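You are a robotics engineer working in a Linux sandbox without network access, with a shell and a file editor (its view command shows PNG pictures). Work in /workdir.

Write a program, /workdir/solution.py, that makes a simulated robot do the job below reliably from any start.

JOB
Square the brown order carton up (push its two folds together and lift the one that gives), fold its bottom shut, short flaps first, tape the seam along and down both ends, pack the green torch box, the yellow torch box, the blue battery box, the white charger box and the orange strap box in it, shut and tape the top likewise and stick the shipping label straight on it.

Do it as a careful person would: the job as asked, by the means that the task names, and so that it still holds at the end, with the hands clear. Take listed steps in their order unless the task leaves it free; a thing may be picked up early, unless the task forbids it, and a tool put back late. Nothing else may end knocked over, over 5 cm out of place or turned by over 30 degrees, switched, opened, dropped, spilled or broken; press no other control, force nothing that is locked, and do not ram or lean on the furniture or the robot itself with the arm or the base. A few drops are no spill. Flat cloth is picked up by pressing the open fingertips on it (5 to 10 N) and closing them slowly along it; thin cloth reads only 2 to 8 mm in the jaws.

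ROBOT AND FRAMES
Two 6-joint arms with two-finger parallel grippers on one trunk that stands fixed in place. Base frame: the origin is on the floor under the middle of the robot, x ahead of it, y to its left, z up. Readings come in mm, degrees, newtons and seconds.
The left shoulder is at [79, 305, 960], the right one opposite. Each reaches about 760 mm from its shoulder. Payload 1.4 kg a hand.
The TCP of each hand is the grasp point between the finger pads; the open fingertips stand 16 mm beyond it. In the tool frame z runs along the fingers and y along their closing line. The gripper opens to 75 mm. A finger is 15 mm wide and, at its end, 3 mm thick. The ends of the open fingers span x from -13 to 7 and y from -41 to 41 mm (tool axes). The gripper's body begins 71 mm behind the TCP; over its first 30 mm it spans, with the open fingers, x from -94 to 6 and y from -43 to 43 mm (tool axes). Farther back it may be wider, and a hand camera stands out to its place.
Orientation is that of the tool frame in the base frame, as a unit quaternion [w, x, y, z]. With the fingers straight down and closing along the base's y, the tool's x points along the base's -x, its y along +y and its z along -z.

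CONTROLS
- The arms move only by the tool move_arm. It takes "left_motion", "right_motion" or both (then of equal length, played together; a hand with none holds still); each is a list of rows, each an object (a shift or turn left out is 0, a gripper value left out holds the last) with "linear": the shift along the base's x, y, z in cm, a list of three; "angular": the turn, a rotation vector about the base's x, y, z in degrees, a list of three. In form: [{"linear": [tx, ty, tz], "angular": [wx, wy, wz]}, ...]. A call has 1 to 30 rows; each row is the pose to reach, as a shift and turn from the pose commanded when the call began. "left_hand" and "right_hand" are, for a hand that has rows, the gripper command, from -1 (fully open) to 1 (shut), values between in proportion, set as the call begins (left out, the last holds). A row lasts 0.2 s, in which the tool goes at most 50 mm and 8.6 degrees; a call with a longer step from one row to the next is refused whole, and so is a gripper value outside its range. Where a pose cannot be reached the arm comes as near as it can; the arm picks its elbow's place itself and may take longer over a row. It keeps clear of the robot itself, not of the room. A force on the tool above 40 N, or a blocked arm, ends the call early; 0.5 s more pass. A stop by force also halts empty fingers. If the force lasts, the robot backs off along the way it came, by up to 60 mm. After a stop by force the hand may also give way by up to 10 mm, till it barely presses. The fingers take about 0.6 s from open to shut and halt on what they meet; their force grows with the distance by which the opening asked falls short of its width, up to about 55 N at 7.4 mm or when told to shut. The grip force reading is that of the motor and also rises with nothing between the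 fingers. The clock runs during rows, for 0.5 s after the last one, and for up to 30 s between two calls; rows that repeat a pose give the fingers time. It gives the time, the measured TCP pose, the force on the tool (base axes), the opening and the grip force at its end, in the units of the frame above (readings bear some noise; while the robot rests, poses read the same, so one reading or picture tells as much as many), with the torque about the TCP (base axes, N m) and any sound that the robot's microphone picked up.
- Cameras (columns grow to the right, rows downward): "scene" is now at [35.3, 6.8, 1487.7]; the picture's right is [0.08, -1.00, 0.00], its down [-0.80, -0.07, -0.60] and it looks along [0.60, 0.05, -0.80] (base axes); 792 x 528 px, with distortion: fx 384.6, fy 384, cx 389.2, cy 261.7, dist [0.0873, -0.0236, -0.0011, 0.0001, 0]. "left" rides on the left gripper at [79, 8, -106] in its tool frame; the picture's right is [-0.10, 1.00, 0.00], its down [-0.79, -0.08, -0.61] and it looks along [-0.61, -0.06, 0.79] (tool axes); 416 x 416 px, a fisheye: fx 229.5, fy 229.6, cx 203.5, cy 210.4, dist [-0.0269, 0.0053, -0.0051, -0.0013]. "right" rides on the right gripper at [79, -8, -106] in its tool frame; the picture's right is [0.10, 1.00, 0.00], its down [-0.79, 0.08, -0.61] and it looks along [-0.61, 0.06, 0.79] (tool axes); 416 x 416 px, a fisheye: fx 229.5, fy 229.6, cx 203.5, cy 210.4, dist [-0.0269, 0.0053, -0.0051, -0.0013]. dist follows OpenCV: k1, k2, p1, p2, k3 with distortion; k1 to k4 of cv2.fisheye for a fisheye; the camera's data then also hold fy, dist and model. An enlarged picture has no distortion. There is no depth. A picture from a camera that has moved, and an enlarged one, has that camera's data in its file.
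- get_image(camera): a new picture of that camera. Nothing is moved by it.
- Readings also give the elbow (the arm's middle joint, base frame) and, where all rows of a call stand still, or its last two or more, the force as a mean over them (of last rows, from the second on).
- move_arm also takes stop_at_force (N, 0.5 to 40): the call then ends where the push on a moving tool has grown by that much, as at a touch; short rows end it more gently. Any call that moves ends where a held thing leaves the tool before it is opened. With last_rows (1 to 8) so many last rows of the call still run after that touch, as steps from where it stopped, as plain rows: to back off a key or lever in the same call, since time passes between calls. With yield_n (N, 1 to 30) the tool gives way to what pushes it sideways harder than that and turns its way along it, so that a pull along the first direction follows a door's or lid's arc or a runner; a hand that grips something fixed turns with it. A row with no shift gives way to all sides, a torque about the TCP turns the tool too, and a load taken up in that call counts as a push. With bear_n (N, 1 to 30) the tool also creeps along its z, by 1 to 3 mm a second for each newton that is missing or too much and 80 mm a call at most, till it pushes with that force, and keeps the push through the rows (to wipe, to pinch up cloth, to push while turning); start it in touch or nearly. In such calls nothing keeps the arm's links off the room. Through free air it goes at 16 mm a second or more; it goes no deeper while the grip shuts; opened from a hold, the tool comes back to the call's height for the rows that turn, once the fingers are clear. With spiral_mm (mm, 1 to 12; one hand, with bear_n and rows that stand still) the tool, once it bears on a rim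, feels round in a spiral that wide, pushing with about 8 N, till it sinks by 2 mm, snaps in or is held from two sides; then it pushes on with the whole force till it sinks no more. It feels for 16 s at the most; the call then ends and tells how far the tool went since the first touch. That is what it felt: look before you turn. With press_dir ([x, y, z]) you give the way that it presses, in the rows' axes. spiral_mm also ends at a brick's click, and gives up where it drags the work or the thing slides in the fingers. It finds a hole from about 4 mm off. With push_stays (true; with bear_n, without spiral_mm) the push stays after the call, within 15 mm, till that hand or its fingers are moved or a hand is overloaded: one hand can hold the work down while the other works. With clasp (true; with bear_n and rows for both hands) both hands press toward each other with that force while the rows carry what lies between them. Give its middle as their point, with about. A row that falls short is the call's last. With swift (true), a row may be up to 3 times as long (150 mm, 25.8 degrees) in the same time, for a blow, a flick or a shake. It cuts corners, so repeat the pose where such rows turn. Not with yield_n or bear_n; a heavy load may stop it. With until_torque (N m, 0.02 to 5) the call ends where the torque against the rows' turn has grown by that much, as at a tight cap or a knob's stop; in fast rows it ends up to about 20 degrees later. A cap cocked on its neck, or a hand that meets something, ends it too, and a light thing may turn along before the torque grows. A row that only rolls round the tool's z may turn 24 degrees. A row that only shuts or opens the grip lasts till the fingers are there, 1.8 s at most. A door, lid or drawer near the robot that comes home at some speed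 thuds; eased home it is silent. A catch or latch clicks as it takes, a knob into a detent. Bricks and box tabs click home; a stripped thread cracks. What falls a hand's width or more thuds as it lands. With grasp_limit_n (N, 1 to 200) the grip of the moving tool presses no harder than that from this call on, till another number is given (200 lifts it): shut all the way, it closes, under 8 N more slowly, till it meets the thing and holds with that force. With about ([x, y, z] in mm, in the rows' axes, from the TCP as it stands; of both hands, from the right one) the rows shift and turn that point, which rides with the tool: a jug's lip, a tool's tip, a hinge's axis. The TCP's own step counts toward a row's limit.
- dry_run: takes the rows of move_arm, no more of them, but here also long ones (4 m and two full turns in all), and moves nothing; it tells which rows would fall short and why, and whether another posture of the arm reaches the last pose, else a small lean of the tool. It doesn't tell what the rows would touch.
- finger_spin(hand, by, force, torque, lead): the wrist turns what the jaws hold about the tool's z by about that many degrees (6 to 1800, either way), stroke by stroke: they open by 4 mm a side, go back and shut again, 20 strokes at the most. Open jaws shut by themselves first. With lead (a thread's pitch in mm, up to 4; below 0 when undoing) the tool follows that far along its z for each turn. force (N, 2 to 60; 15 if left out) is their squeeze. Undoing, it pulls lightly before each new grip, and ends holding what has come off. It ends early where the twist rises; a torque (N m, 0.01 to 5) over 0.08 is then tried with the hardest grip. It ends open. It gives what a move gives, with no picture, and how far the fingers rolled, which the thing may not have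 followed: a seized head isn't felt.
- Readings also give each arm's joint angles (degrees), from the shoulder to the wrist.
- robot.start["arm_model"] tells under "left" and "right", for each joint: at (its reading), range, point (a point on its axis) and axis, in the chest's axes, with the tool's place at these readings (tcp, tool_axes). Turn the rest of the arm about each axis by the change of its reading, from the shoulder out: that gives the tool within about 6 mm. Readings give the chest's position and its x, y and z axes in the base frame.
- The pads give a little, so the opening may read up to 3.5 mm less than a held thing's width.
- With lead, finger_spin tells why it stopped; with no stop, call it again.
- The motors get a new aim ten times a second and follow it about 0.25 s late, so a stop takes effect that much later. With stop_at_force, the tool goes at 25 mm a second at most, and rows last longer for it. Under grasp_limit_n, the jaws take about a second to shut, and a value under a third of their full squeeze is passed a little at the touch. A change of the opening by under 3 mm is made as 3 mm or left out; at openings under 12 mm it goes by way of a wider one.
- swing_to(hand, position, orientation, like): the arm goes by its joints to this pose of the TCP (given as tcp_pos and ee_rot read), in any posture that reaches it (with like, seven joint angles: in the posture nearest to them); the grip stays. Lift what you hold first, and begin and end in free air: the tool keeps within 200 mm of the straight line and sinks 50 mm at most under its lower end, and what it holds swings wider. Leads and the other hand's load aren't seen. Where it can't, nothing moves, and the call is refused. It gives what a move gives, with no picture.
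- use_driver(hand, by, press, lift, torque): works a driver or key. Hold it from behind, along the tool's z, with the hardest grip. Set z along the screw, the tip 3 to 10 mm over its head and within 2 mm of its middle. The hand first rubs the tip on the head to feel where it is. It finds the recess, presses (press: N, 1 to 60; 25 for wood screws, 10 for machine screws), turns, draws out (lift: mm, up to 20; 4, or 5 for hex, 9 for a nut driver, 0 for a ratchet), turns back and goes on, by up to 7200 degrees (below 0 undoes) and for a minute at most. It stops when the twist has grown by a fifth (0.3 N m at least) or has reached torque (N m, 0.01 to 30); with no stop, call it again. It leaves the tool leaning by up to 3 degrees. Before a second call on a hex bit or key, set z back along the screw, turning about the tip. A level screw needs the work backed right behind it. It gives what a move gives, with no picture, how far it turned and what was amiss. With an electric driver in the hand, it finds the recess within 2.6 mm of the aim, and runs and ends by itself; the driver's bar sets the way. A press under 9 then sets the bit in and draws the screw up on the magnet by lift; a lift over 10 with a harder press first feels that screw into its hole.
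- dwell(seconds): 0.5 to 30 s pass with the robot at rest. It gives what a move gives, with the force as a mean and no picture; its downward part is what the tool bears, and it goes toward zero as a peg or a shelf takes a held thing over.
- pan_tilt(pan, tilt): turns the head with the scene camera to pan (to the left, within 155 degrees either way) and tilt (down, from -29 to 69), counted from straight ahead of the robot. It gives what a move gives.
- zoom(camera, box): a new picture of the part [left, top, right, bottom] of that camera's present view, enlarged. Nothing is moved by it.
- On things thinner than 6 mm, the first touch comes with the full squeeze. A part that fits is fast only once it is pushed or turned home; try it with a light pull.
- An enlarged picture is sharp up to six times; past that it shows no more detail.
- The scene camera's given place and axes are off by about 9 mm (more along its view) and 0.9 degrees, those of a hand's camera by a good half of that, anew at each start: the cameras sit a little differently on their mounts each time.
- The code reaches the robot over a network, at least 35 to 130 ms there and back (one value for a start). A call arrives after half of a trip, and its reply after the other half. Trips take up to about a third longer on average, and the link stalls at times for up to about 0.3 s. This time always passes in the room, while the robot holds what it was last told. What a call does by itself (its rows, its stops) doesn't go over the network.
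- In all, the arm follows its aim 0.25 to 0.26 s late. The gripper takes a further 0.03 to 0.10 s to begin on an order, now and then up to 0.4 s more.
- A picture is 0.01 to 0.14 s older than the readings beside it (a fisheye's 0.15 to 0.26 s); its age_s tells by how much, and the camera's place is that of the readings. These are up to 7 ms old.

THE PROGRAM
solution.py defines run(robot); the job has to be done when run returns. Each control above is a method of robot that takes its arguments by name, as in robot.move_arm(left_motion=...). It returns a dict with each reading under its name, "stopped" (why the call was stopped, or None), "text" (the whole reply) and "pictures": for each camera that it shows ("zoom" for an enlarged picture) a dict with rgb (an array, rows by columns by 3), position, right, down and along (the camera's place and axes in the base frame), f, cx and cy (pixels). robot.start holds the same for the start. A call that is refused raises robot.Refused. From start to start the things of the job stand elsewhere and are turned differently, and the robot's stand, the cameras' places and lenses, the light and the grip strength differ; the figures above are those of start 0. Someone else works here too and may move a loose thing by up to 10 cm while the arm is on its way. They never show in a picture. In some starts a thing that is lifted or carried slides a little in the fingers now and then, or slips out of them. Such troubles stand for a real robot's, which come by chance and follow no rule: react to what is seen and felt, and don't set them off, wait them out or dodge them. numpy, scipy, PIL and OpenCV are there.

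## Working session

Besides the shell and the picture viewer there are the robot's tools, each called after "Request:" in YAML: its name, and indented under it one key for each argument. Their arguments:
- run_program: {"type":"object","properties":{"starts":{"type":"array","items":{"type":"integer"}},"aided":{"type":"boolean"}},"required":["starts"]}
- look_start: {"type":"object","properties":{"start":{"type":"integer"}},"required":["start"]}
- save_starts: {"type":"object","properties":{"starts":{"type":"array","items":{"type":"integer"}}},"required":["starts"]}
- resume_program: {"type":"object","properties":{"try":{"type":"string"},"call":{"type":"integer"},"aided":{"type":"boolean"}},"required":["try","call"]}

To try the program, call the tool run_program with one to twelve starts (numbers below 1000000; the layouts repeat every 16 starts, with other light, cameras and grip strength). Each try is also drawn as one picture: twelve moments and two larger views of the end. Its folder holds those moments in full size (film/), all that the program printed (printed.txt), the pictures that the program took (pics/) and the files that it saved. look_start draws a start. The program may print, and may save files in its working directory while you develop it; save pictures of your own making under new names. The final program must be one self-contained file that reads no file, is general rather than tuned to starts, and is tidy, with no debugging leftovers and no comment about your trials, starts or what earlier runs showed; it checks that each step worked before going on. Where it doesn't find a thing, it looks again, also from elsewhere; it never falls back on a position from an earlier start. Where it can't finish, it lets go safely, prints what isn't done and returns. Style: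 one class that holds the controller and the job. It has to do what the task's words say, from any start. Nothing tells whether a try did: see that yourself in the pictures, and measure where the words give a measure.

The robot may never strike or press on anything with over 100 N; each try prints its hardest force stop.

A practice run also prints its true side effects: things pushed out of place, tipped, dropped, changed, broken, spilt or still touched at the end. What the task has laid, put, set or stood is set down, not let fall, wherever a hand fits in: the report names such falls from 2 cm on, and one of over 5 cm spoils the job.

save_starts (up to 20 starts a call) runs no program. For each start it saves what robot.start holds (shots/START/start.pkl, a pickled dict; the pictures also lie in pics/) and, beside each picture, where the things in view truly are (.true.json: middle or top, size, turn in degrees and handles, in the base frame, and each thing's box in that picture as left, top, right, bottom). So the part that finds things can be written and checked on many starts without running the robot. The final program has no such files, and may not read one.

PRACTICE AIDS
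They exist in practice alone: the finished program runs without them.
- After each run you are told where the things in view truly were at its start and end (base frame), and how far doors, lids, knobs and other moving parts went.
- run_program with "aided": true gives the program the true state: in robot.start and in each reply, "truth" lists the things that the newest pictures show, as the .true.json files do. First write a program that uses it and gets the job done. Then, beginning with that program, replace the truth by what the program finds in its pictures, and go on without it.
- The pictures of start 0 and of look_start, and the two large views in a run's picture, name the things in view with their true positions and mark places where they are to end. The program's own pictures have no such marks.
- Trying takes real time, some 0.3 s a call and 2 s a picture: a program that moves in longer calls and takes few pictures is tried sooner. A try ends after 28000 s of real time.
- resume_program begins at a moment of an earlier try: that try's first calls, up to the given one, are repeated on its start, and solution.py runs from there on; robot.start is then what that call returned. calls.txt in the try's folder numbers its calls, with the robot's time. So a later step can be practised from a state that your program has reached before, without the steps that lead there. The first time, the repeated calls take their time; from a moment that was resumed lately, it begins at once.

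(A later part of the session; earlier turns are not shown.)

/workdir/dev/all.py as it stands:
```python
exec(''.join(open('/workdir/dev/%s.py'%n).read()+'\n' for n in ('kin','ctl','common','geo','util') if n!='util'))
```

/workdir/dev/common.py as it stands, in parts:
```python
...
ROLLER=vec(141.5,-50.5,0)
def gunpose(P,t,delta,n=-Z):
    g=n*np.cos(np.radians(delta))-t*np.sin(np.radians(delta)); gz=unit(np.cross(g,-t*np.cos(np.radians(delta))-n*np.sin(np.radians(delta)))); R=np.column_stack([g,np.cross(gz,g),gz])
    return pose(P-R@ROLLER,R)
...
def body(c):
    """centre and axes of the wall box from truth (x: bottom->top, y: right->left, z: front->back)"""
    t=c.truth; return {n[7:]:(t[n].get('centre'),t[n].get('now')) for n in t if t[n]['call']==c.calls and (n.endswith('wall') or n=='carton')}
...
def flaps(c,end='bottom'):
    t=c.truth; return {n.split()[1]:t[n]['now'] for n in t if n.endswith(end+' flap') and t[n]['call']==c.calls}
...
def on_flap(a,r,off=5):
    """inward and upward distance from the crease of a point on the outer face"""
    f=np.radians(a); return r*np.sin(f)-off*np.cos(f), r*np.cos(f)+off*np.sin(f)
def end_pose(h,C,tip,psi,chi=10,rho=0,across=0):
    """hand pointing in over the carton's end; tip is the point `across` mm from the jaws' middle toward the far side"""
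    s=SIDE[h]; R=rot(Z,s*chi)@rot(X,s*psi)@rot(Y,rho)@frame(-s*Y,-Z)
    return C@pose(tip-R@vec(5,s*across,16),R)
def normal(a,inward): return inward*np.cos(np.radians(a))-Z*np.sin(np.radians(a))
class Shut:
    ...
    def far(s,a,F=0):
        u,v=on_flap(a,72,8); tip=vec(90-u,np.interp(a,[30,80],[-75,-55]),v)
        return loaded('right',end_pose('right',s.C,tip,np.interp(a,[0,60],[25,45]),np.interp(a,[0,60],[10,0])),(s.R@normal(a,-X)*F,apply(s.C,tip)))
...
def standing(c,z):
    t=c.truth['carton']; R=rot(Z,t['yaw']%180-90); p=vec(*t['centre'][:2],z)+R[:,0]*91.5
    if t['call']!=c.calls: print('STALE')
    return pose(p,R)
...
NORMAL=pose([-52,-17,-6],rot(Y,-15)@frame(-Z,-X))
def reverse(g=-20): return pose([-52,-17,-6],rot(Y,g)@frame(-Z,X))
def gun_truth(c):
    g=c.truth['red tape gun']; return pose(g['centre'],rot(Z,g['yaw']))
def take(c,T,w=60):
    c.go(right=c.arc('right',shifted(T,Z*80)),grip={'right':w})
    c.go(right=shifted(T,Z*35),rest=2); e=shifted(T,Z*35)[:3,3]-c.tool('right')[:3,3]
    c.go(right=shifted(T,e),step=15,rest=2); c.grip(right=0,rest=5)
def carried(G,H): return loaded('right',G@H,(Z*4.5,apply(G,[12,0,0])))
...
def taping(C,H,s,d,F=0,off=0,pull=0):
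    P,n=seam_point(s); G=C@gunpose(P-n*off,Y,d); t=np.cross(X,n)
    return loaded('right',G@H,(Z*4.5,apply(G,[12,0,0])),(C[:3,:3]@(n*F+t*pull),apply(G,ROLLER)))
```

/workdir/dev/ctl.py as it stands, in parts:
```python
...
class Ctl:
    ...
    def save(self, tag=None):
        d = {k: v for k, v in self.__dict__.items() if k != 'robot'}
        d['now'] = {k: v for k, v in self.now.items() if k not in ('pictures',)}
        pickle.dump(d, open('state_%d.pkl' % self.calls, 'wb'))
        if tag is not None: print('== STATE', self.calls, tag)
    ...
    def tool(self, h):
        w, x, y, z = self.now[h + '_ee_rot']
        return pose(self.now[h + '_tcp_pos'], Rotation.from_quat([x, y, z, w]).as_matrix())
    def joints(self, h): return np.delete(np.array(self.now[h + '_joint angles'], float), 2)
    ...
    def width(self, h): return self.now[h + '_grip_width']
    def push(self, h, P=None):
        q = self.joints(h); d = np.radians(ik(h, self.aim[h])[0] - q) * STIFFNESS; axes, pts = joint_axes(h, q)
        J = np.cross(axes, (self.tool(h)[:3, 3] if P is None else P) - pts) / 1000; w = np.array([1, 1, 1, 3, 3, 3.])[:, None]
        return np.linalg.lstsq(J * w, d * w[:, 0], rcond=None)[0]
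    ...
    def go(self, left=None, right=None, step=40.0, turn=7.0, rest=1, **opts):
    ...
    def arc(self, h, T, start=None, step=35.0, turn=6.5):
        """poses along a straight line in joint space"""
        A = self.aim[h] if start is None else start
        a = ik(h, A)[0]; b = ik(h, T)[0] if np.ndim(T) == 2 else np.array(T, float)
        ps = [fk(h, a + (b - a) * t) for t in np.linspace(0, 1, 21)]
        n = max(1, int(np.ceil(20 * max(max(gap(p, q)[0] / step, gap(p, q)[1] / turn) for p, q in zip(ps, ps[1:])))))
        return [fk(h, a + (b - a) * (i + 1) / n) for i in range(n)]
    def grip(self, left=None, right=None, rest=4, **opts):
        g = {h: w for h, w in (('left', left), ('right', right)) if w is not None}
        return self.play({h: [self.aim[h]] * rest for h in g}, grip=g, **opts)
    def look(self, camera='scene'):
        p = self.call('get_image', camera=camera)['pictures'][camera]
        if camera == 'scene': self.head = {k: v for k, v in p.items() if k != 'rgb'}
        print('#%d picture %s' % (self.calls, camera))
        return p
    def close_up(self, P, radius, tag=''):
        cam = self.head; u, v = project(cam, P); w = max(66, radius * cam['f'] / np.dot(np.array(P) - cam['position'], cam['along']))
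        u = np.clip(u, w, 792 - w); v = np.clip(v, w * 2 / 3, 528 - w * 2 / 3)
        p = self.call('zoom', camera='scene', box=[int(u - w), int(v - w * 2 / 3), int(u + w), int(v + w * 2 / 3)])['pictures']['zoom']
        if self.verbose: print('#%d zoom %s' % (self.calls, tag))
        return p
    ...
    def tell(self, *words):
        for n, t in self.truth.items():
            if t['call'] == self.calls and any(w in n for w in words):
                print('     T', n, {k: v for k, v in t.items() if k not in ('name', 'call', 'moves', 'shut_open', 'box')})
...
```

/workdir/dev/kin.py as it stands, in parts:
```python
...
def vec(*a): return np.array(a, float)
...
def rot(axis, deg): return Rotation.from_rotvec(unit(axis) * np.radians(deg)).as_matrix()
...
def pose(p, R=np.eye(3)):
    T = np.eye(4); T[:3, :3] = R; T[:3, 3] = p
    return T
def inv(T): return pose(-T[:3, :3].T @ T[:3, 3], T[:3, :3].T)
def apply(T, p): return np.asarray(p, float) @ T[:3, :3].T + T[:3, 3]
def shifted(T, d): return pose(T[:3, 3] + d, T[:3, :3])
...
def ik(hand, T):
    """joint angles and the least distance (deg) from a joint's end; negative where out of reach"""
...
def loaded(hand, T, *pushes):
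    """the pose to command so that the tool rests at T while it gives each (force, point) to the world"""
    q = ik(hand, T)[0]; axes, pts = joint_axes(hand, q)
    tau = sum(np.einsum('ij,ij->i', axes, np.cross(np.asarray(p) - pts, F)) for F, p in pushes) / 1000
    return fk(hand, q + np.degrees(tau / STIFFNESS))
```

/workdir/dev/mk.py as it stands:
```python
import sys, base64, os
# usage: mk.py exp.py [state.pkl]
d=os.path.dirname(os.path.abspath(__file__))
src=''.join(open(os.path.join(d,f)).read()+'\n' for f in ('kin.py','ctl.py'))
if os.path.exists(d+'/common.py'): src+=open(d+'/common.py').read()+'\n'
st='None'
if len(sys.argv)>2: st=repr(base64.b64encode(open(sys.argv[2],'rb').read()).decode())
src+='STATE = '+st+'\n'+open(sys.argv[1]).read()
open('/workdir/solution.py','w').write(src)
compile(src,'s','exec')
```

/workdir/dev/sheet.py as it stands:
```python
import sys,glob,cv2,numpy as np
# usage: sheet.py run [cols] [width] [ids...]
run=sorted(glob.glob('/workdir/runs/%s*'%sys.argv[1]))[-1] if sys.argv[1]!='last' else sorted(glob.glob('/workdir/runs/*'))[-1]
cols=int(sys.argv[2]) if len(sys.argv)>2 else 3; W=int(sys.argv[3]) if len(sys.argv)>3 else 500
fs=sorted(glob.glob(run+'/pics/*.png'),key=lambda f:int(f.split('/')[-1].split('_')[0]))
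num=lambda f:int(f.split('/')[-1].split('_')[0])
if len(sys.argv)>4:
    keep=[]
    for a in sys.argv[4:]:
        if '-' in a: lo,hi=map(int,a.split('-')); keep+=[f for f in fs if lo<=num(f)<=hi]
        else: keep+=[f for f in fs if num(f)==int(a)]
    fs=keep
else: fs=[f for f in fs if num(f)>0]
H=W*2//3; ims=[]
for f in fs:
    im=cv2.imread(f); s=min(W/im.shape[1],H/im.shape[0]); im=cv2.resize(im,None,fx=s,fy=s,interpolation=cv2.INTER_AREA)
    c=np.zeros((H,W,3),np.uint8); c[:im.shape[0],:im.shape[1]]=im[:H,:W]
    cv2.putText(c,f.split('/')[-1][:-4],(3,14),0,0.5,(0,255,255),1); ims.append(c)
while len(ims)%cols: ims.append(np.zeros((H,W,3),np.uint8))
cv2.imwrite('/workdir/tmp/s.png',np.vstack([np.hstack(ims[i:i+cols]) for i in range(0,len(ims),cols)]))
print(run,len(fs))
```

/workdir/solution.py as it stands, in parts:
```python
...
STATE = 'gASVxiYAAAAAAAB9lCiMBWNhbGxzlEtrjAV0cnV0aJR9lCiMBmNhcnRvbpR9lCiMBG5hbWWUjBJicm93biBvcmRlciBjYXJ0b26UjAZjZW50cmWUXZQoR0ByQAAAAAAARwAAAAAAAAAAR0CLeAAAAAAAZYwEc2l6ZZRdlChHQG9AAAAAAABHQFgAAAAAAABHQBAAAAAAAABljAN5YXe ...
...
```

View /workdir/tmp/s.png

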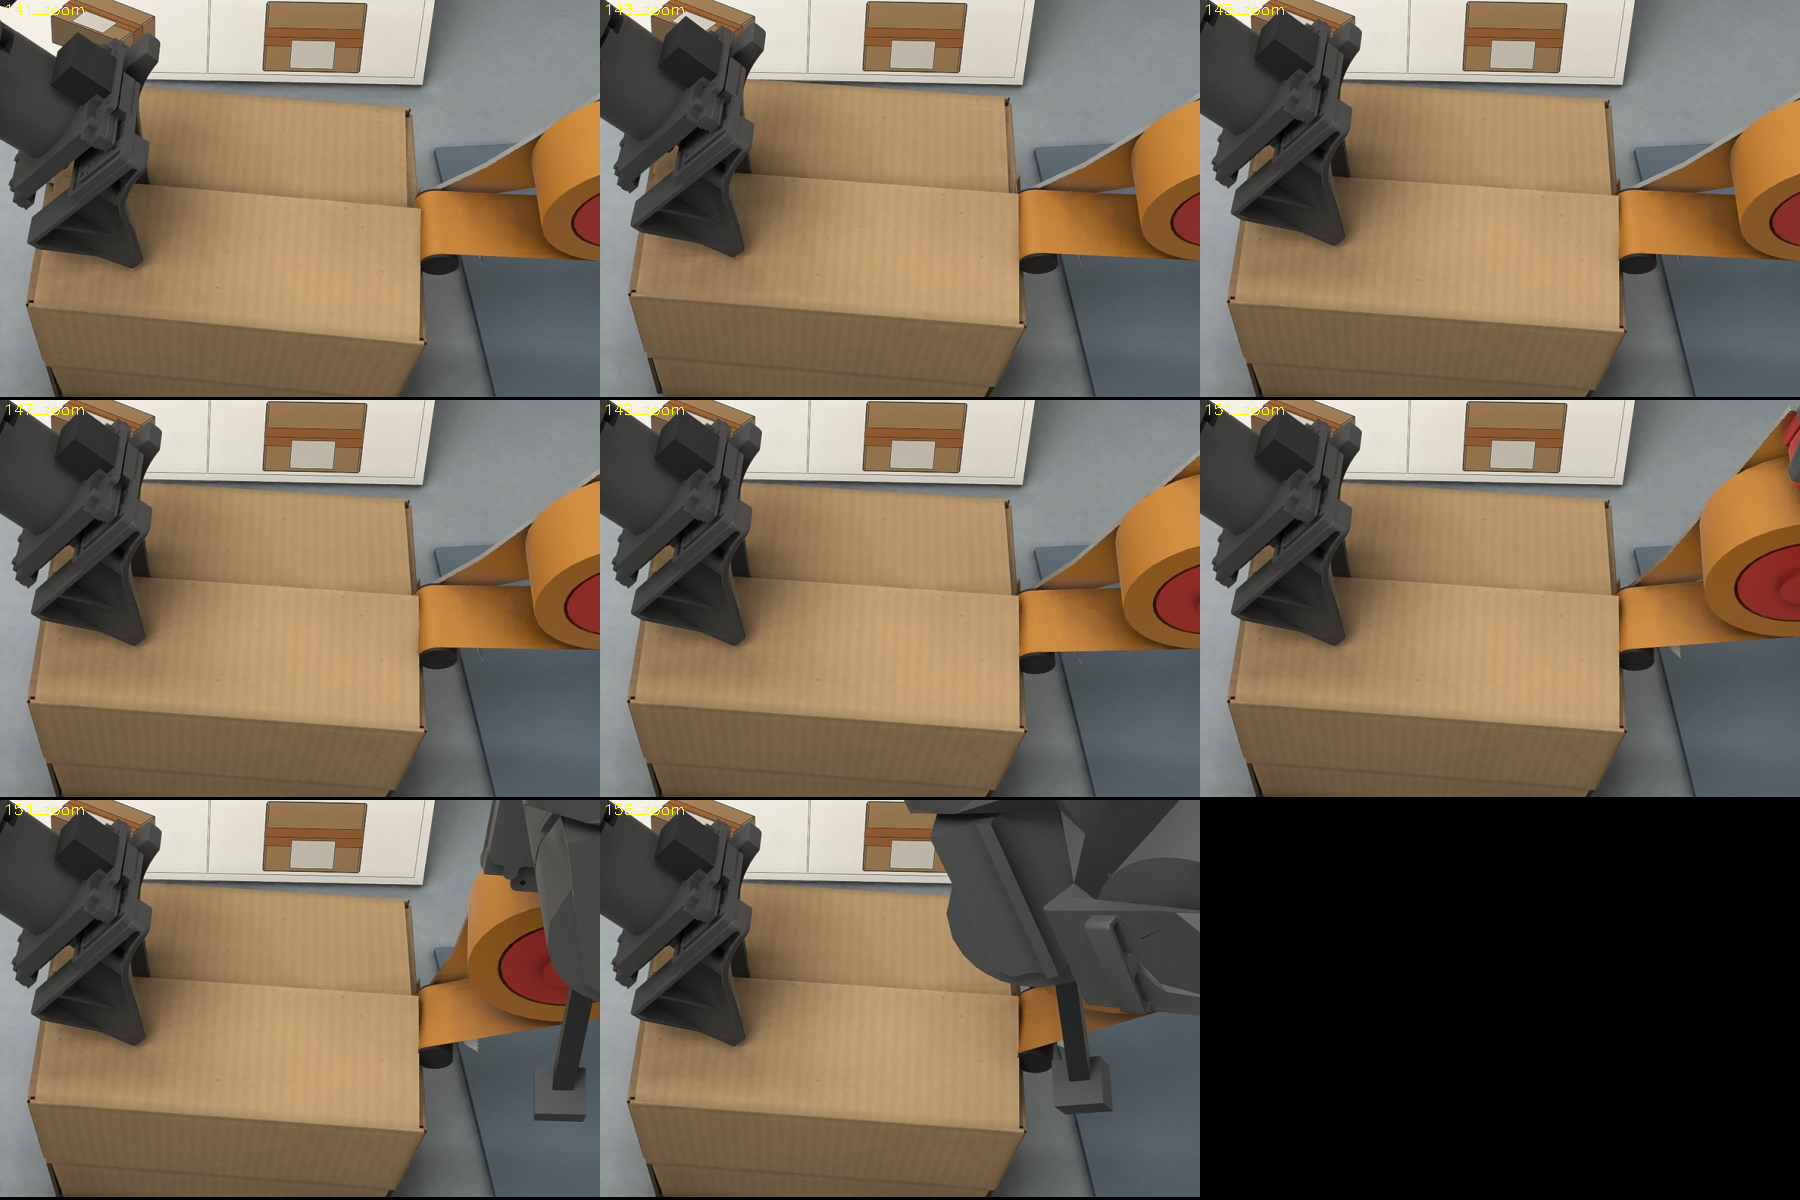

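```bash
cd /workdir; cat > dev/e22.py <<'E'
def near(C,a,F=0,G=0,y=60,w=40):
    u,v=on_flap(a,np.interp(a,[20,80],[74,69]),7); tip=vec(u-90,y,v); T=end_pose('left',C,tip,np.interp(a,[0,60],[35,40]),0,0,-w/2-1)
    return loaded('left',T,(C[:3,:3]@normal(a,X)*F,apply(C,tip)),(-Z*G,apply(C,tip+(w+2)*X)))
def run(robot):
    c=Ctl(robot,STATE); c.verbose=False
    C=standing(c,927); S1=Shut(pose([302+91.4,-2-4.8,927],rot(Z,-3)))
    def see(t):
        c.close_up(vec(380,0,930),220); b=body(c); T=inv(standing(c,927))@c.tool('left'); w=c.width('left')/2+1
        print('>>',c.calls,t,sorted(flaps(c).items()),b.get(''),c.truth['carton']['yaw'],apply(T,[5,-w,16]),apply(T,[5,w,16]),c.push('left'),c.joints('left'))
    c.go(left=near(C,8,w=57),step=12); see('start')
    c.go(left=[near(C,a,F) for a,F in ((15,0),(30,2))],step=12,grip={'left':40}); see('30')
    c.go(left=[near(C,a,F) for a,F in ((50,5.5),)],step=12); see('50')
    c.go(left=[near(C,a,F) for a,F in ((70,6),)],step=12); see('70')
    c.go(left=[near(C,a,F,G) for a,F,G in ((85,6.3,0),(90,7,1))],step=12); see('90')
    c.go(left=near(C,90,8,8),step=12); see('press')
    c.go(right=[S1.far(90),shifted(S1.far(90),Z*70-Y*60)],step=20); see('held')
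    c.save()
E
python3 dev/mk.py dev/e22.py runs/050_start9/state_79.pkl
```

```text
(no output)
```

Request:
resume_program:
  try: "050_start9"
  call: 79
  aided: true

```text
start 9: the program ran to its end; ended at 146 s after 14 calls; force stops 0; side effects: od carton back bottom is still touched; od carton front bottom is still touched; picture: runs/055_start9/film.png
truly, at the start (base frame, mm): brown order carton middle [399.0, 126.0, 742.0], turned -87.0 degrees; green torch box middle [551.0, 375.0, 776.0], turned -128.0 degrees; brown order carton inside top [357.0, 124.0, 833.0], turned -87.0 degrees; yellow torch box middle [480.0, 431.0, 776.0], turned -128.0 degrees; blue battery box middle [450.0, 521.0, 759.0], turned -128.0 degrees; white charger box middle [385.0, 440.0, 765.0], turned -128.0 degrees; orange strap box middle [363.0, 524.0, 760.0], turned -128.0 degrees; shipping label middle [488.0, -412.0, 823.0], turned -83.0 degrees; brown order carton back bottom flap middle [314.0, -58.0, 752.0], turned to 0.0 degrees (shut 90.0, open 0.0); brown order carton front bottom flap middle [305.0, 122.0, 742.0], turned to 0.0 degrees (shut 90.0, open 0.0); brown order carton back wall middle [407.0, -54.0, 752.0], turned to 178.0 degrees (shut 90.0, open 0.0); brown order carton left bottom flap middle [308.0, 157.0, 749.0], turned to 0.0 degrees (shut 90.0, open 0.0); order board middle [457.0, 449.0, 744.0], turned -128.0 degrees; brown order carton left wall middle [397.0, 161.0, 749.0], turned to 2.0 degrees (shut 90.0, open 0.0); brown order carton back top flap middle [501.0, -49.0, 752.0], turned to 0.0 degrees (shut 90.0, open 0.0); brown order carton left top flap middle [487.0, 165.0, 749.0], turned to 0.0 degrees (shut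 90.0, open 0.0)
truly, at the end (base frame, mm): brown order carton middle [293.0, 0.0, 879.0], turned -93.0 degrees; green torch box middle [551.0, 375.0, 776.0], turned -128.0 degrees; brown order carton inside top [385.0, -5.0, 920.0], turned -93.0 degrees; yellow torch box middle [480.0, 431.0, 776.0], turned -128.0 degrees; blue battery box middle [450.0, 521.0, 759.0], turned -128.0 degrees; white charger box middle [385.0, 440.0, 765.0], turned -128.0 degrees; orange strap box middle [363.0, 524.0, 760.0], turned -128.0 degrees; shipping label middle [488.0, -412.0, 823.0], turned -83.0 degrees; brown order carton left bottom flap middle [391.0, 79.0, 923.0], turned to 90.0 degrees (shut 90.0, open 0.0); brown order carton left wall middle [392.0, 124.0, 878.0], turned to 92.0 degrees (shut 90.0, open 0.0); brown order carton back bottom flap middle [431.0, -2.0, 926.0], turned to 90.3 degrees (shut 90.0, open 0.0); brown order carton front bottom flap middle [339.0, -3.0, 926.0], turned to 90.3 degrees (shut 90.0, open 0.0); brown order carton right bottom flap middle [379.0, -83.0, 923.0], turned to 90.0 degrees (shut 90.0, open 0.0); brown order carton back wall middle [477.0, -4.0, 878.0], turned to 88.0 degrees (shut 90.0, open 0.0); brown order carton right wall middle [378.0, -129.0, 878.0], turned to 92.0 degrees (shut 90.0, open 0.0); brown order carton left top flap middle [392.0, 124.0, 788.0], turned to -0.0 degrees (shut 90.0, open 0.0)
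truly, parts that move: brown order carton back bottom flap turns from 90 (shut) to 0 (open) degrees: 0 at the start, -1.5 to 90.3 on the way, 90.3 at the end; brown order carton front bottom flap turns from 90 (shut) to 0 (open) degrees: 0 at the start, -0.9 to 90.3 on the way, 90.3 at the end; brown order carton back wall turns from 90 (shut) to 0 (open) degrees: 178 at the start, 88 to 178 on the way, 88 at the end; brown order carton left bottom flap turns from 90 (shut) to 0 (open) degrees: 0 at the start, 0 to 95.3 on the way, 90 at the end; brown order carton left wall turns from 90 (shut) to 0 (open) degrees: 2 at the start, 2 to 92 on the way, 92 at the end; brown order carton back top flap turns from 90 (shut) to 0 (open) degrees: 0 at the start, 0 to 0 on the way, 0 at the end; brown order carton left top flap turns from 90 (shut) to 0 (open) degrees: 0 at the start, 0 to 0 on the way, -0 at the end; brown order carton right bottom flap turns from 90 (shut) to 0 (open) degrees: 57.8 at the start, 57.8 to 96.4 on the way, 90 at the end
>> 81 start [('back', 90.3), ('front', 20.7), ('left', 90.0), ('right', 90.0)] ([293.0, 0.0, 879.0], None) -93.0 [-88.2  61.8  74.9] [-29.3  62.   74.7] [ 0.5 -1.2 -0.8] [ 23.4  -1.1 107.4  47.3  39.9 -56.9]
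>> 83 30 [('back', 90.3), ('front', 27.8), ('left', 90.0), ('right', 90.0)] ([293.0, 0.0, 879.0], None) -93.0 [-54.8  62.   65.6] [-12.7  62.4  66.5] [ 1.2 -0.5 -0.7] [ 23.    3.9 103.1  47.6  42.2 -58.7]
>> 85 50 [('back', 90.3), ('front', 47.2), ('left', 90.0), ('right', 90.0)] ([294.0, 0.0, 879.0], None) -93.0 [-33.5  62.6  50. ] [ 8.7 63.  51.4] [ 3.  -0.5 -3.8] [ 22.6   8.8 100.1  46.8  44.  -60.4]
>> 87 70 [('back', 90.3), ('front', 63.8), ('left', 90.0), ('right', 90.0)] ([294.0, 0.0, 879.0], None) -93.0 [-21.1  62.7  31.8] [20.9 63.  33.2] [ 2.1 -1.2 -6.5] [ 22.2  12.   99.9  44.6  44.4 -61.3]
>> 89 90 [('back', 90.3), ('front', 89.4), ('left', 90.0), ('right', 90.0)] ([294.0, 0.0, 879.0], None) -93.0 [-27.   65.    0.5] [15.1 65.4 -0.7] [ 0.8 -0.5 -6.7] [ 22.1  15.1 102.9  42.4  44.3 -61.3]
>> 91 press [('back', 90.3), ('front', 90.3), ('left', 90.0), ('right', 90.0)] ([294.0, 0.0, 879.0], None) -93.0 [-23.9  67.3  -2.3] [17.9 68.  -3.1] [ -0.3  -0.3 -14.6] [ 22.   15.1 103.   41.9  45.2 -61.3]
>> 93 held [('back', 90.3), ('front', 90.3), ('left', 90.0), ('right', 90.0)] ([293.0, 0.0, 879.0], None) -93.0 [-22.7  67.3  -2.2] [19.1 67.9 -3. ] [ -0.3  -0.3 -14.6] [ 22.   15.1 103.   41.9  45.2 -61.3]
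```

```bash
cd /workdir; python3 dev/sheet.py last 4 450
```

```text
/workdir/runs/055_start9 8
```

View /workdir/tmp/s.png

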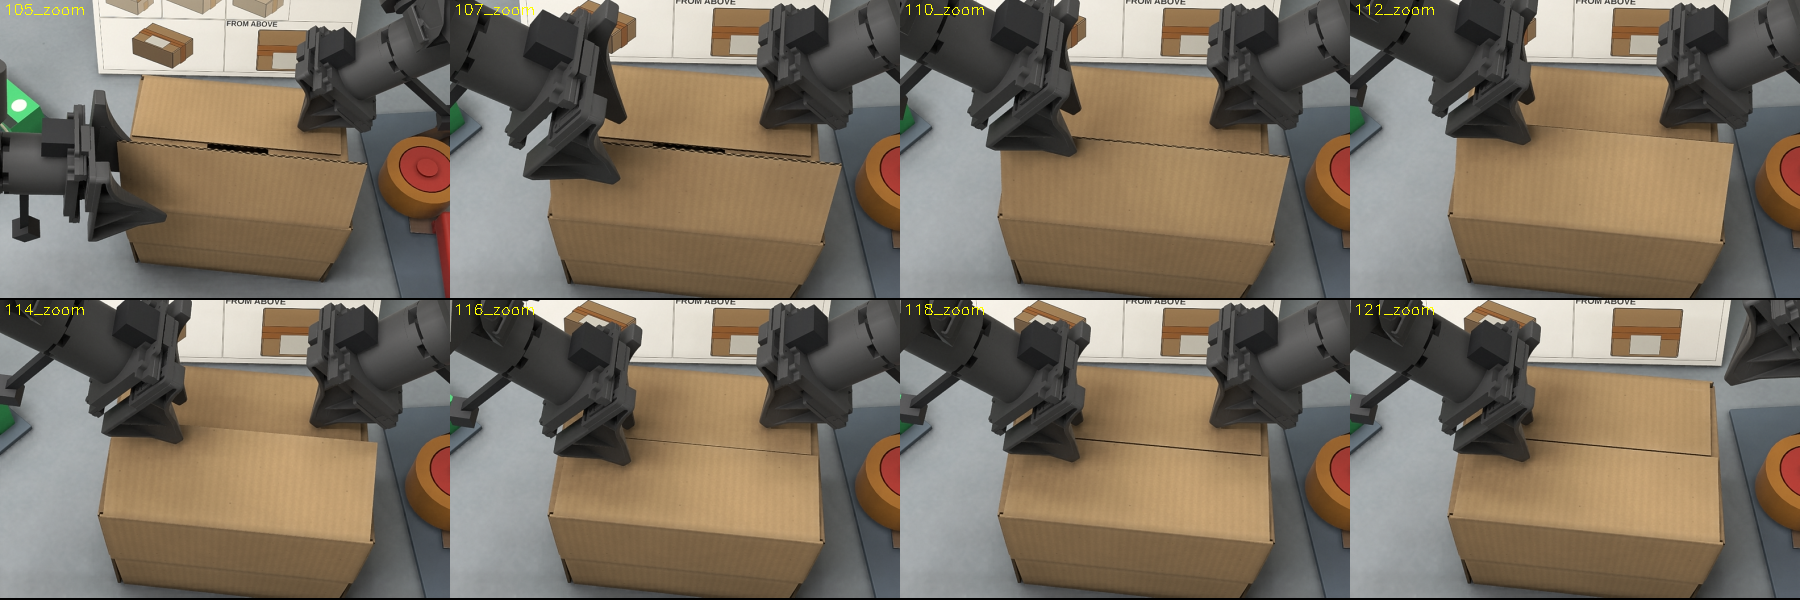

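```bash
cd /workdir
cat > tmp/a.py <<'E'
exec(open('/workdir/dev/all.py').read())
for z in (929,845):
  for xc,yc in ((385,-3),(440,-3),(385,-60)):
    for yaw in (-3,10,20):
      out=[]
      for g in (-20,0,15,30):
        C=pose([xc,yc,z],rot(Z,yaw)); H=reverse(g)
        ok1=[d for d in range(-60,7,5) if min(ik('right',taping(C,H,s,d,F))[1] for s,F in ((-205,5),(-205,0),(-140,3)))>4]
        ok2=[d for d in range(0,100,5) if min(ik('right',taping(C,H,s,d,F))[1] for s,F in ((205,4),(205,0),(140,4),(125,7)))>4]
        out.append('g%d %s %s'%(g,(ok1[0],ok1[-1]) if ok1 else None,(ok2[0],ok2[-1]) if ok2 else None))
      print(z,xc,yc,yaw,' | '.join(out))
E
python3 tmp/a.py
```

```text
929 385 -3 -3 g-20 (-60, 5) (0, 0) | g0 (-35, 5) (0, 30) | g15 None (15, 45) | g30 None (35, 70)
929 385 -3 10 g-20 (-60, 5) (0, 10) | g0 (-50, 5) (0, 50) | g15 (-15, 5) (5, 85) | g30 None (40, 95)
929 385 -3 20 g-20 (-60, 5) (0, 25) | g0 (-55, 5) (0, 90) | g15 (-10, 5) (0, 95) | g30 None (50, 95)
929 440 -3 -3 g-20 (-60, 5) (0, 0) | g0 (-50, 5) (0, 20) | g15 None (0, 35) | g30 None (30, 55)
929 440 -3 10 g-20 (-60, 5) (0, 10) | g0 (-55, 5) (0, 45) | g15 (-10, 5) (0, 70) | g30 None (35, 95)
929 440 -3 20 g-20 (-60, 5) (0, 25) | g0 (-60, 5) (0, 85) | g15 (-15, 5) (0, 95) | g30 None (45, 95)
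929 385 -60 -3 g-20 (-60, 5) (0, 10) | g0 (-40, 5) (0, 50) | g15 (-10, 5) (20, 80) | g30 None (45, 95)
929 385 -60 10 g-20 (-60, 5) (0, 25) | g0 (-50, 5) (0, 95) | g15 (-15, 5) (15, 95) | g30 None (55, 95)
929 385 -60 20 g-20 (-60, 5) (0, 50) | g0 (-60, 5) (0, 95) | g15 (-10, 5) (5, 95) | g30 None (65, 95)
845 385 -3 -3 g-20 (-40, 5) (0, 10) | g0 (-10, 5) (0, 35) | g15 None (25, 45) | g30 None (45, 60)
845 385 -3 10 g-20 (-60, 5) (0, 25) | g0 (-20, 5) (0, 55) | g15 None (30, 75) | g30 None (55, 95)
845 385 -3 20 g-20 (-60, 5) (0, 40) | g0 (-25, 5) (0, 80) | g15 None (35, 95) | g30 None (65, 95)
845 440 -3 -3 g-20 (-50, 5) (0, 10) | g0 (-15, 5) (0, 30) | g15 None (15, 40) | g30 None (35, 50)
845 440 -3 10 g-20 (-60, 5) (0, 20) | g0 (-25, 5) (0, 50) | g15 None (20, 65) | g30 None (50, 90)
845 440 -3 20 g-20 (-60, 5) (0, 40) | g0 (-35, 5) (0, 75) | g15 None (30, 95) | g30 None (60, 95)
845 385 -60 -3 g-20 (-55, 5) (0, 20) | g0 (0, 5) (0, 55) | g15 None (35, 75) | g30 None (55, 95)
845 385 -60 10 g-20 (-60, 5) (0, 40) | g0 (-20, 5) (0, 85) | g15 None (45, 95) | g30 None (70, 95)
845 385 -60 20 g-20 (-60, 5) (0, 60) | g0 (-25, 5) (0, 95) | g15 None (55, 95) | g30 None (85, 95)
```

```bash
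cd /workdir; cat > dev/e23.py <<'E'
def run(robot):
    c=Ctl(robot,STATE); c.verbose=False
    c.look(); G=gun_truth(c); B=pose([416,-350,777],rot(Z,7))
    take(c,G@NORMAL); G2=B@pose([-85,-30,0],rot(Z,-90))
    c.go(right=[carried(shifted(G,Z*115),NORMAL)],step=15); c.go(right=[carried(shifted(G2,Z*115),NORMAL)])
    c.go(right=[carried(shifted(G2,Z*10),NORMAL),shifted(G2@NORMAL,-Z*2)],step=10,rest=2); c.grip(right=60)
    c.go(right=shifted(c.aim['right'],Z*90)); c.close_up(G2[:3,3],250)
    g=c.truth['red tape gun']; yaw=g['yaw'] if g['yaw']<0 else g['yaw']-180
    G=pose(g['centre'],rot(Z,yaw)); H=reverse(8)
    take(c,G@H); c.close_up(G[:3,3],250); c.tell('gun'); print(c.width('right'), inv(G)@c.tool('right'))
    c.go(right=carried(shifted(G,Z*120),H),step=15); c.save('lifted')
    C=pose([384.5+6,-4.5,929],rot(Z,-3)); at=lambda *a,**k: taping(C,H,*a,**k)
    def see(t,P=None,r=200):
        G=c.tool('right')@inv(H); Q=apply(G,ROLLER); c.close_up(vec(383,-60,940) if P is None else P,r); b=body(c); g=c.truth['red tape gun']
        print('>>',c.calls,t,'roller',apply(inv(C),Q),'gun',G[:3,3],g['centre'],g['yaw'],g['tilt'],sorted(flaps(c).items())[:2],b.get(''),c.push('right',Q)-Z*4.5,c.joints('right'))
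    def on(y,z,d,F):
        G=C@gunpose(vec(0,y,z),Y,d)
        return loaded('right',G@H,(Z*4.5,apply(G,[12,0,0])),(C[:3,:3]@vec(*F),apply(G,ROLLER)))
    a=at(-200,-10,off=50)
    c.go(right=c.arc('right',shifted(a,vec(0,-30,60)))); c.go(right=a,step=20); see('near')
    c.go(right=[at(-200,-10),at(-200,-10,6)],step=8,rest=4); see('on wall')
    c.go(right=[at(s,-10,6) for s in (-170,-150)],step=8); see('edge')
    c.go(right=[on(-137,7,-10,(0,4,-1)),on(-127,12,-10,(0,3,-2))],step=8); see('over')
    c.go(right=[on(-115,12,-8,(0,2,-4))],step=8); see('-115')
    c.go(right=[on(-90,12,-5,(0,2,-6))],step=8); see('-90')
    c.go(right=[on(-50,12,0,(0,2,-7))],step=8); see('-50')
    c.go(right=[on(0,12,0,(0,2,-7))],step=8); see('0')
    c.save()
E
python3 dev/mk.py dev/e23.py runs/055_start9/state_93.pkl
```

```text
(no output)
```

Request:
resume_program:
  try: "055_start9"
  call: 93
  aided: true

```text
start 9: the program ran to its end; ended at 205 s after 34 calls; force stops 0; side effects: od gun is still touched; od carton back bottom is still touched; od carton front bottom is still touched; picture: runs/056_start9/film.png
truly, at the start (base frame, mm): brown order carton middle [399.0, 126.0, 742.0], turned -87.0 degrees; green torch box middle [551.0, 375.0, 776.0], turned -128.0 degrees; brown order carton inside top [357.0, 124.0, 833.0], turned -87.0 degrees; yellow torch box middle [480.0, 431.0, 776.0], turned -128.0 degrees; blue battery box middle [450.0, 521.0, 759.0], turned -128.0 degrees; white charger box middle [385.0, 440.0, 765.0], turned -128.0 degrees; orange strap box middle [363.0, 524.0, 760.0], turned -128.0 degrees; shipping label middle [488.0, -412.0, 823.0], turned -83.0 degrees; brown order carton back bottom flap middle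 [314.0, -58.0, 752.0], turned to 0.0 degrees (shut 90.0, open 0.0); brown order carton front bottom flap middle [305.0, 122.0, 742.0], turned to 0.0 degrees (shut 90.0, open 0.0); brown order carton back wall middle [407.0, -54.0, 752.0], turned to 178.0 degrees (shut 90.0, open 0.0); brown order carton left bottom flap middle [308.0, 157.0, 749.0], turned to 0.0 degrees (shut 90.0, open 0.0); order board middle [457.0, 449.0, 744.0], turned -128.0 degrees; brown order carton left wall middle [397.0, 161.0, 749.0], turned to 2.0 degrees (shut 90.0, open 0.0); brown order carton back top flap middle [501.0, -49.0, 752.0], turned to 0.0 degrees (shut 90.0, open 0.0); brown order carton left top flap middle [487.0, 165.0, 749.0], turned to 0.0 degrees (shut 90.0, open 0.0)
truly, at the end (base frame, mm): brown order carton middle [292.0, 0.0, 879.0], turned -93.0 degrees; green torch box middle [551.0, 375.0, 776.0], turned -128.0 degrees; brown order carton inside top [384.0, -5.0, 920.0], turned -93.0 degrees; yellow torch box middle [480.0, 431.0, 776.0], turned -128.0 degrees; blue battery box middle [450.0, 521.0, 759.0], turned -128.0 degrees; white charger box middle [385.0, 440.0, 765.0], turned -128.0 degrees; orange strap box middle [363.0, 524.0, 760.0], turned -128.0 degrees; shipping label middle [488.0, -412.0, 823.0], turned -83.0 degrees; brown order carton left bottom flap middle [390.0, 79.0, 923.0], turned to 90.0 degrees (shut 90.0, open 0.0); red tape gun middle [386.0, -51.0, 1081.0], turned 49.0 degrees; brown order carton back bottom flap middle [431.0, -1.0, 926.0], turned to 90.3 degrees (shut 90.0, open 0.0); brown order carton left wall middle [391.0, 125.0, 878.0], turned to 91.8 degrees (shut 90.0, open 0.0); brown order carton front bottom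 flap middle [338.0, -2.0, 926.0], turned to 90.3 degrees (shut 90.0, open 0.0); brown order carton back wall middle [476.0, -4.0, 878.0], turned to 88.2 degrees (shut 90.0, open 0.0); brown order carton left top flap middle [391.0, 125.0, 788.0], turned to -0.0 degrees (shut 90.0, open 0.0); brown order carton front top flap middle [296.0, 0.0, 785.0], turned to 5.2 degrees (shut 90.0, open 0.0)
truly, parts that move: brown order carton back bottom flap turns from 90 (shut) to 0 (open) degrees: 0 at the start, 0 to 90.3 on the way, 90.3 at the end; brown order carton front bottom flap turns from 90 (shut) to 0 (open) degrees: 0 at the start, 0 to 90.3 on the way, 90.3 at the end; brown order carton back wall turns from 90 (shut) to 0 (open) degrees: 178 at the start, 88 to 178 on the way, 88.2 at the end; brown order carton left bottom flap turns from 90 (shut) to 0 (open) degrees: 0 at the start, 0 to 90 on the way, 90 at the end; brown order carton left wall turns from 90 (shut) to 0 (open) degrees: 2 at the start, 2 to 92 on the way, 91.8 at the end; brown order carton back top flap turns from 90 (shut) to 0 (open) degrees: 0 at the start, 0 to 10 on the way, 9.5 at the end; brown order carton left top flap turns from 90 (shut) to 0 (open) degrees: 0 at the start, 0 to 0 on the way, -0 at the end; brown order carton right bottom flap turns from 90 (shut) to 0 (open) degrees: 90 at the start, 90 to 90 on the way, 90 at the end
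#94 picture scene
     T red tape gun {'centre': [333.0, -393.0, 777.0], 'size': [307.0, 125.0, 58.0], 'yaw': -83.0, 'tilt': 0, 'foot_top_z': [748.0, 806.0], 'handles': [[305.0, -302.0, 777.0]]}
21.8 [[  1.    0.   -0.1 -52.9]
 [  0.   -1.    0.  -17.3]
 [ -0.1  -0.   -1.   -7.4]
 [  0.    0.    0.    1. ]]
== STATE 110 lifted
>> 113 near roller [   4.6 -189.9  -46.5] gun [ 378.4 -269.2 1012.6] [375.0, -269.0, 1013.0] 85.0 91 [('back', 90.3), ('front', 90.3)] ([293.0, 0.0, 879.0], None) [-2.6 -1.2  0.6] [ 16.  -39.9 164.8 -44.6 110.4   7.2]
   ! ['heard: rip']
>> 115 on wall roller [   2.8 -133.2  -45.7] gun [ 380.1 -215.2 1011.8] [377.0, -218.0, 1012.0] 85.0 91 [('back', 90.3), ('front', 90.3)] ([293.0, 0.0, 879.0], None) [-2.5  4.   0.9] [ 31.4 -30.6 162.6 -53.2 124.8   5.2]
   ! ['heard: rip']
>> 117 edge roller [ -0.  -93.5  27.7] gun [ 381.2 -189.6 1075.7] [377.0, -191.0, 1076.0] 82.0 94 [('back', 90.3), ('front', 90.3)] ([292.0, 0.0, 879.0], None) [-2.1 -0.6  0.1] [ 32.5 -36.9 152.1 -38.9 121.9  10.8]
>> 119 over roller [  -3.6 -108.2   11.5] gun [ 380.8 -191.4 1068.3] [377.0, -192.0, 1069.0] 92.0 90 [('back', 90.3), ('front', 90.3)] ([292.0, 0.0, 879.0], None) [-4.  -1.7  1.2] [ 35.2 -34.6 149.4 -34.7 126.3   6.3]
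>> 121 -115 roller [  -2.7 -105.9    9.9] gun [ 380.5 -181.8 1070.9] [377.0, -182.0, 1072.0] 92.0 90 [('back', 90.3), ('front', 90.3)] ([292.0, 0.0, 879.0], None) [-1.7 -0.5 -2.7] [ 39.4 -31.4 147.4 -36.6 131.6   2. ]
   ! ['heard: rip']
>> 123 -90 roller [ -2.3 -83.    9.5] gun [ 382.  -151.1 1074.5] [379.0, -152.0, 1076.0] 91.0 90 [('back', 90.3), ('front', 90.3)] ([292.0, 0.0, 879.0], None) [-1.7  0.  -4.7] [ 46.  -24.1 143.5 -41.3 137.9  -3.4]
   ! ['heard: rip']
>> 125 -50 roller [ -1.5 -43.    9.2] gun [ 384.9  -99.9 1078.9] [383.0, -101.0, 1081.0] 83.0 90 [('back', 90.3), ('front', 90.3)] ([292.0, 0.0, 879.0], None) [-0.8  0.3 -5.9] [ 54.  -12.4 135.8 -47.6 144.8 -10.9]
   ! ['heard: rip, rip']
>> 127 0 roller [-1.1  6.   9.8] gun [ 387.3  -50.3 1079.8] [386.0, -51.0, 1081.0] 49.0 90 [('back', 90.3), ('front', 90.3)] ([292.0, 0.0, 879.0], None) [-1.   0.4 -6. ] [ 59.1  -1.7 127.4 -52.5 150.1 -14.2]
```

```bash
cd /workdir; python3 dev/sheet.py last 4 480
```

```text
/workdir/runs/056_start9 12
```

View /workdir/tmp/s.png

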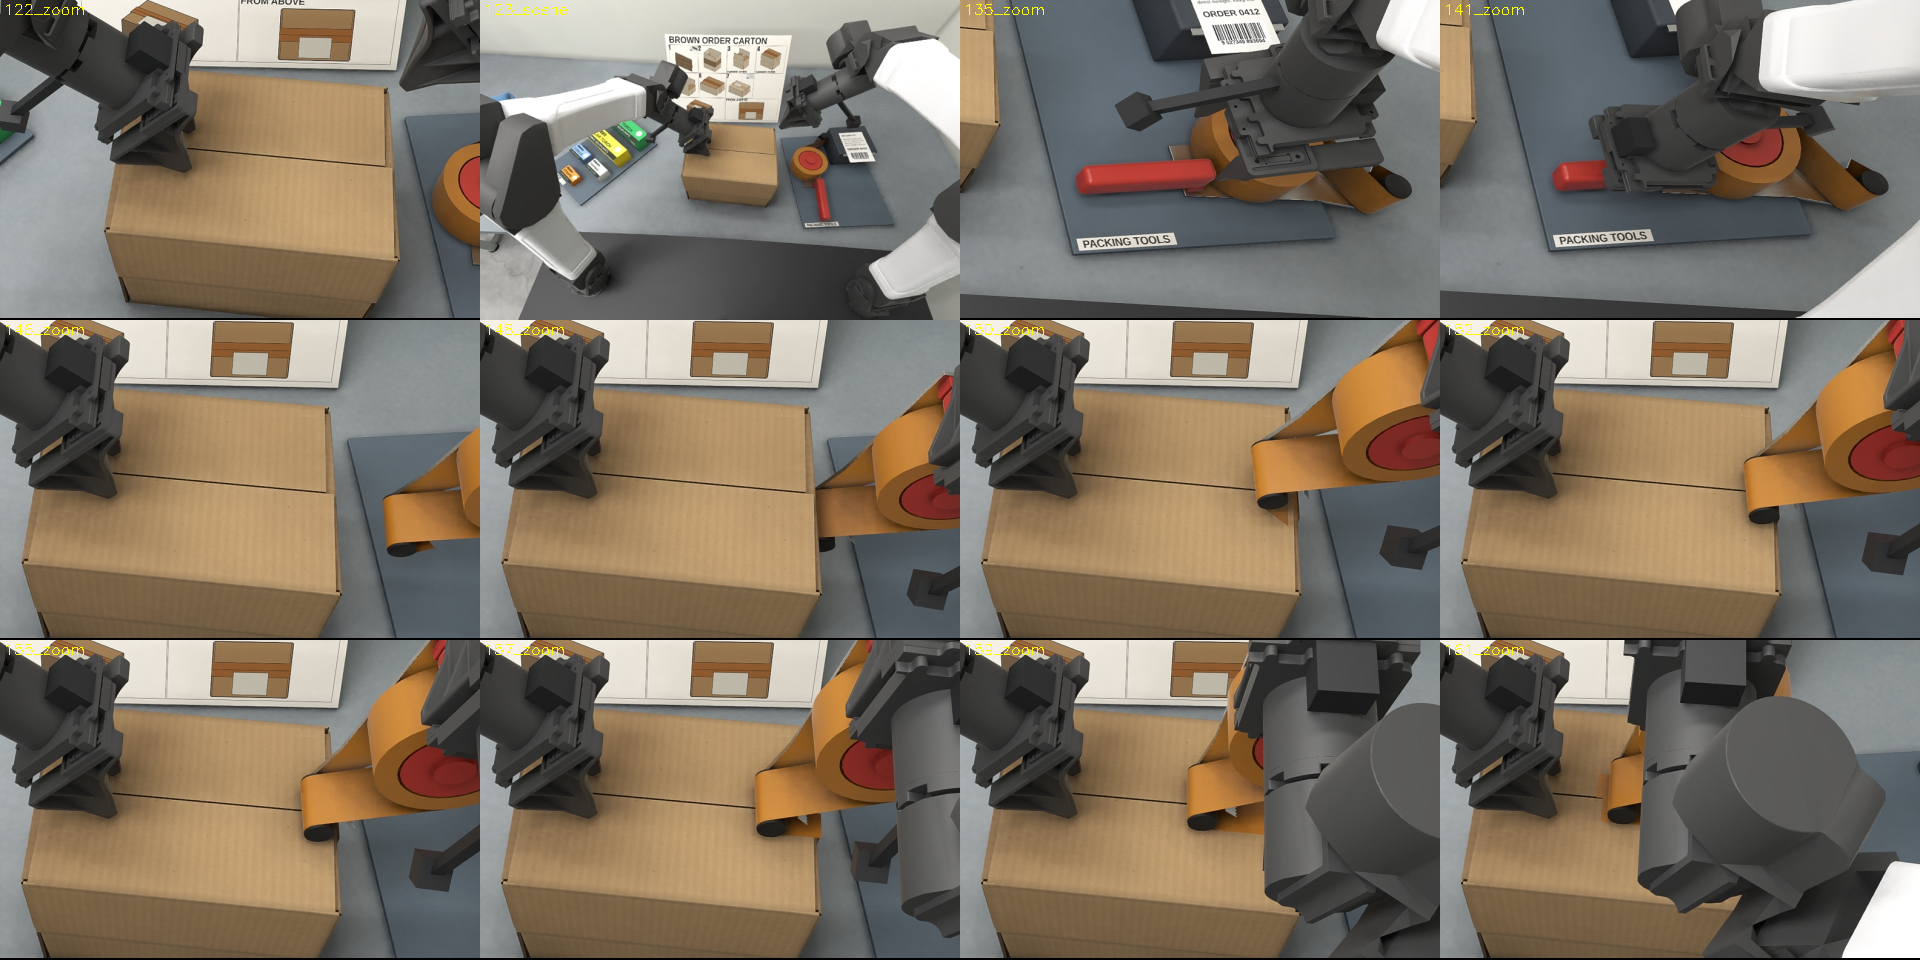

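```bash
cd /workdir
cat > dev/e24.py <<'E'
def run(robot):
    c=Ctl(robot,STATE); c.verbose=False; H=reverse(8)
    C=pose([384.5+6,-4.5,929],rot(Z,-3))
    def see(t,P=None,r=200):
        G=c.tool('right')@inv(H); Q=apply(G,ROLLER); c.close_up(vec(383,40,940) if P is None else P,r); b=body(c); g=c.truth['red tape gun']
        print('>>',c.calls,t,'roller',apply(inv(C),Q),sorted(flaps(c).items())[:2],b.get(''),b.get('left wall'),c.push('right',Q)-Z*4.5,c.joints('right'))
    def on(y,z,d,F):
        G=C@gunpose(vec(0,y,z),Y,d)
        return loaded('right',G@H,(Z*4.5,apply(G,[12,0,0])),(C[:3,:3]@vec(*F),apply(G,ROLLER)))
    c.go(right=[on(25,12,0,(0,0,-7))],step=8); see('25')
    T=c.tool('left')
    c.go(left=[T,shifted(T,vec(0,10,25))],step=10,grip={'left':46}); see('lift')
    c.go(left=shifted(T,vec(0,260,-10))); see('away'); c.look('left')
    c.go(right=[on(70,12,15,(0,0,-6))],step=8); see('70')
    c.go(right=[on(115,12,30,(0,0,-5))],step=8); see('115'); c.look('left')
    c.go(right=[on(130,11,35,(0,0,-2)),on(141,2,38,(0,0,0))],step=8); see('edge'); c.look('left')
    c.go(right=[on(140,-25,40,(0,-1,0))],step=8); see('-25'); c.look('left')
    c.go(right=[on(140,-55,40,(0,-1,0))],step=8); see('-55'); c.look('left')
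    c.save()
E
python3 dev/mk.py dev/e24.py runs/056_start9/state_127.pkl
```

```text
(no output)
```

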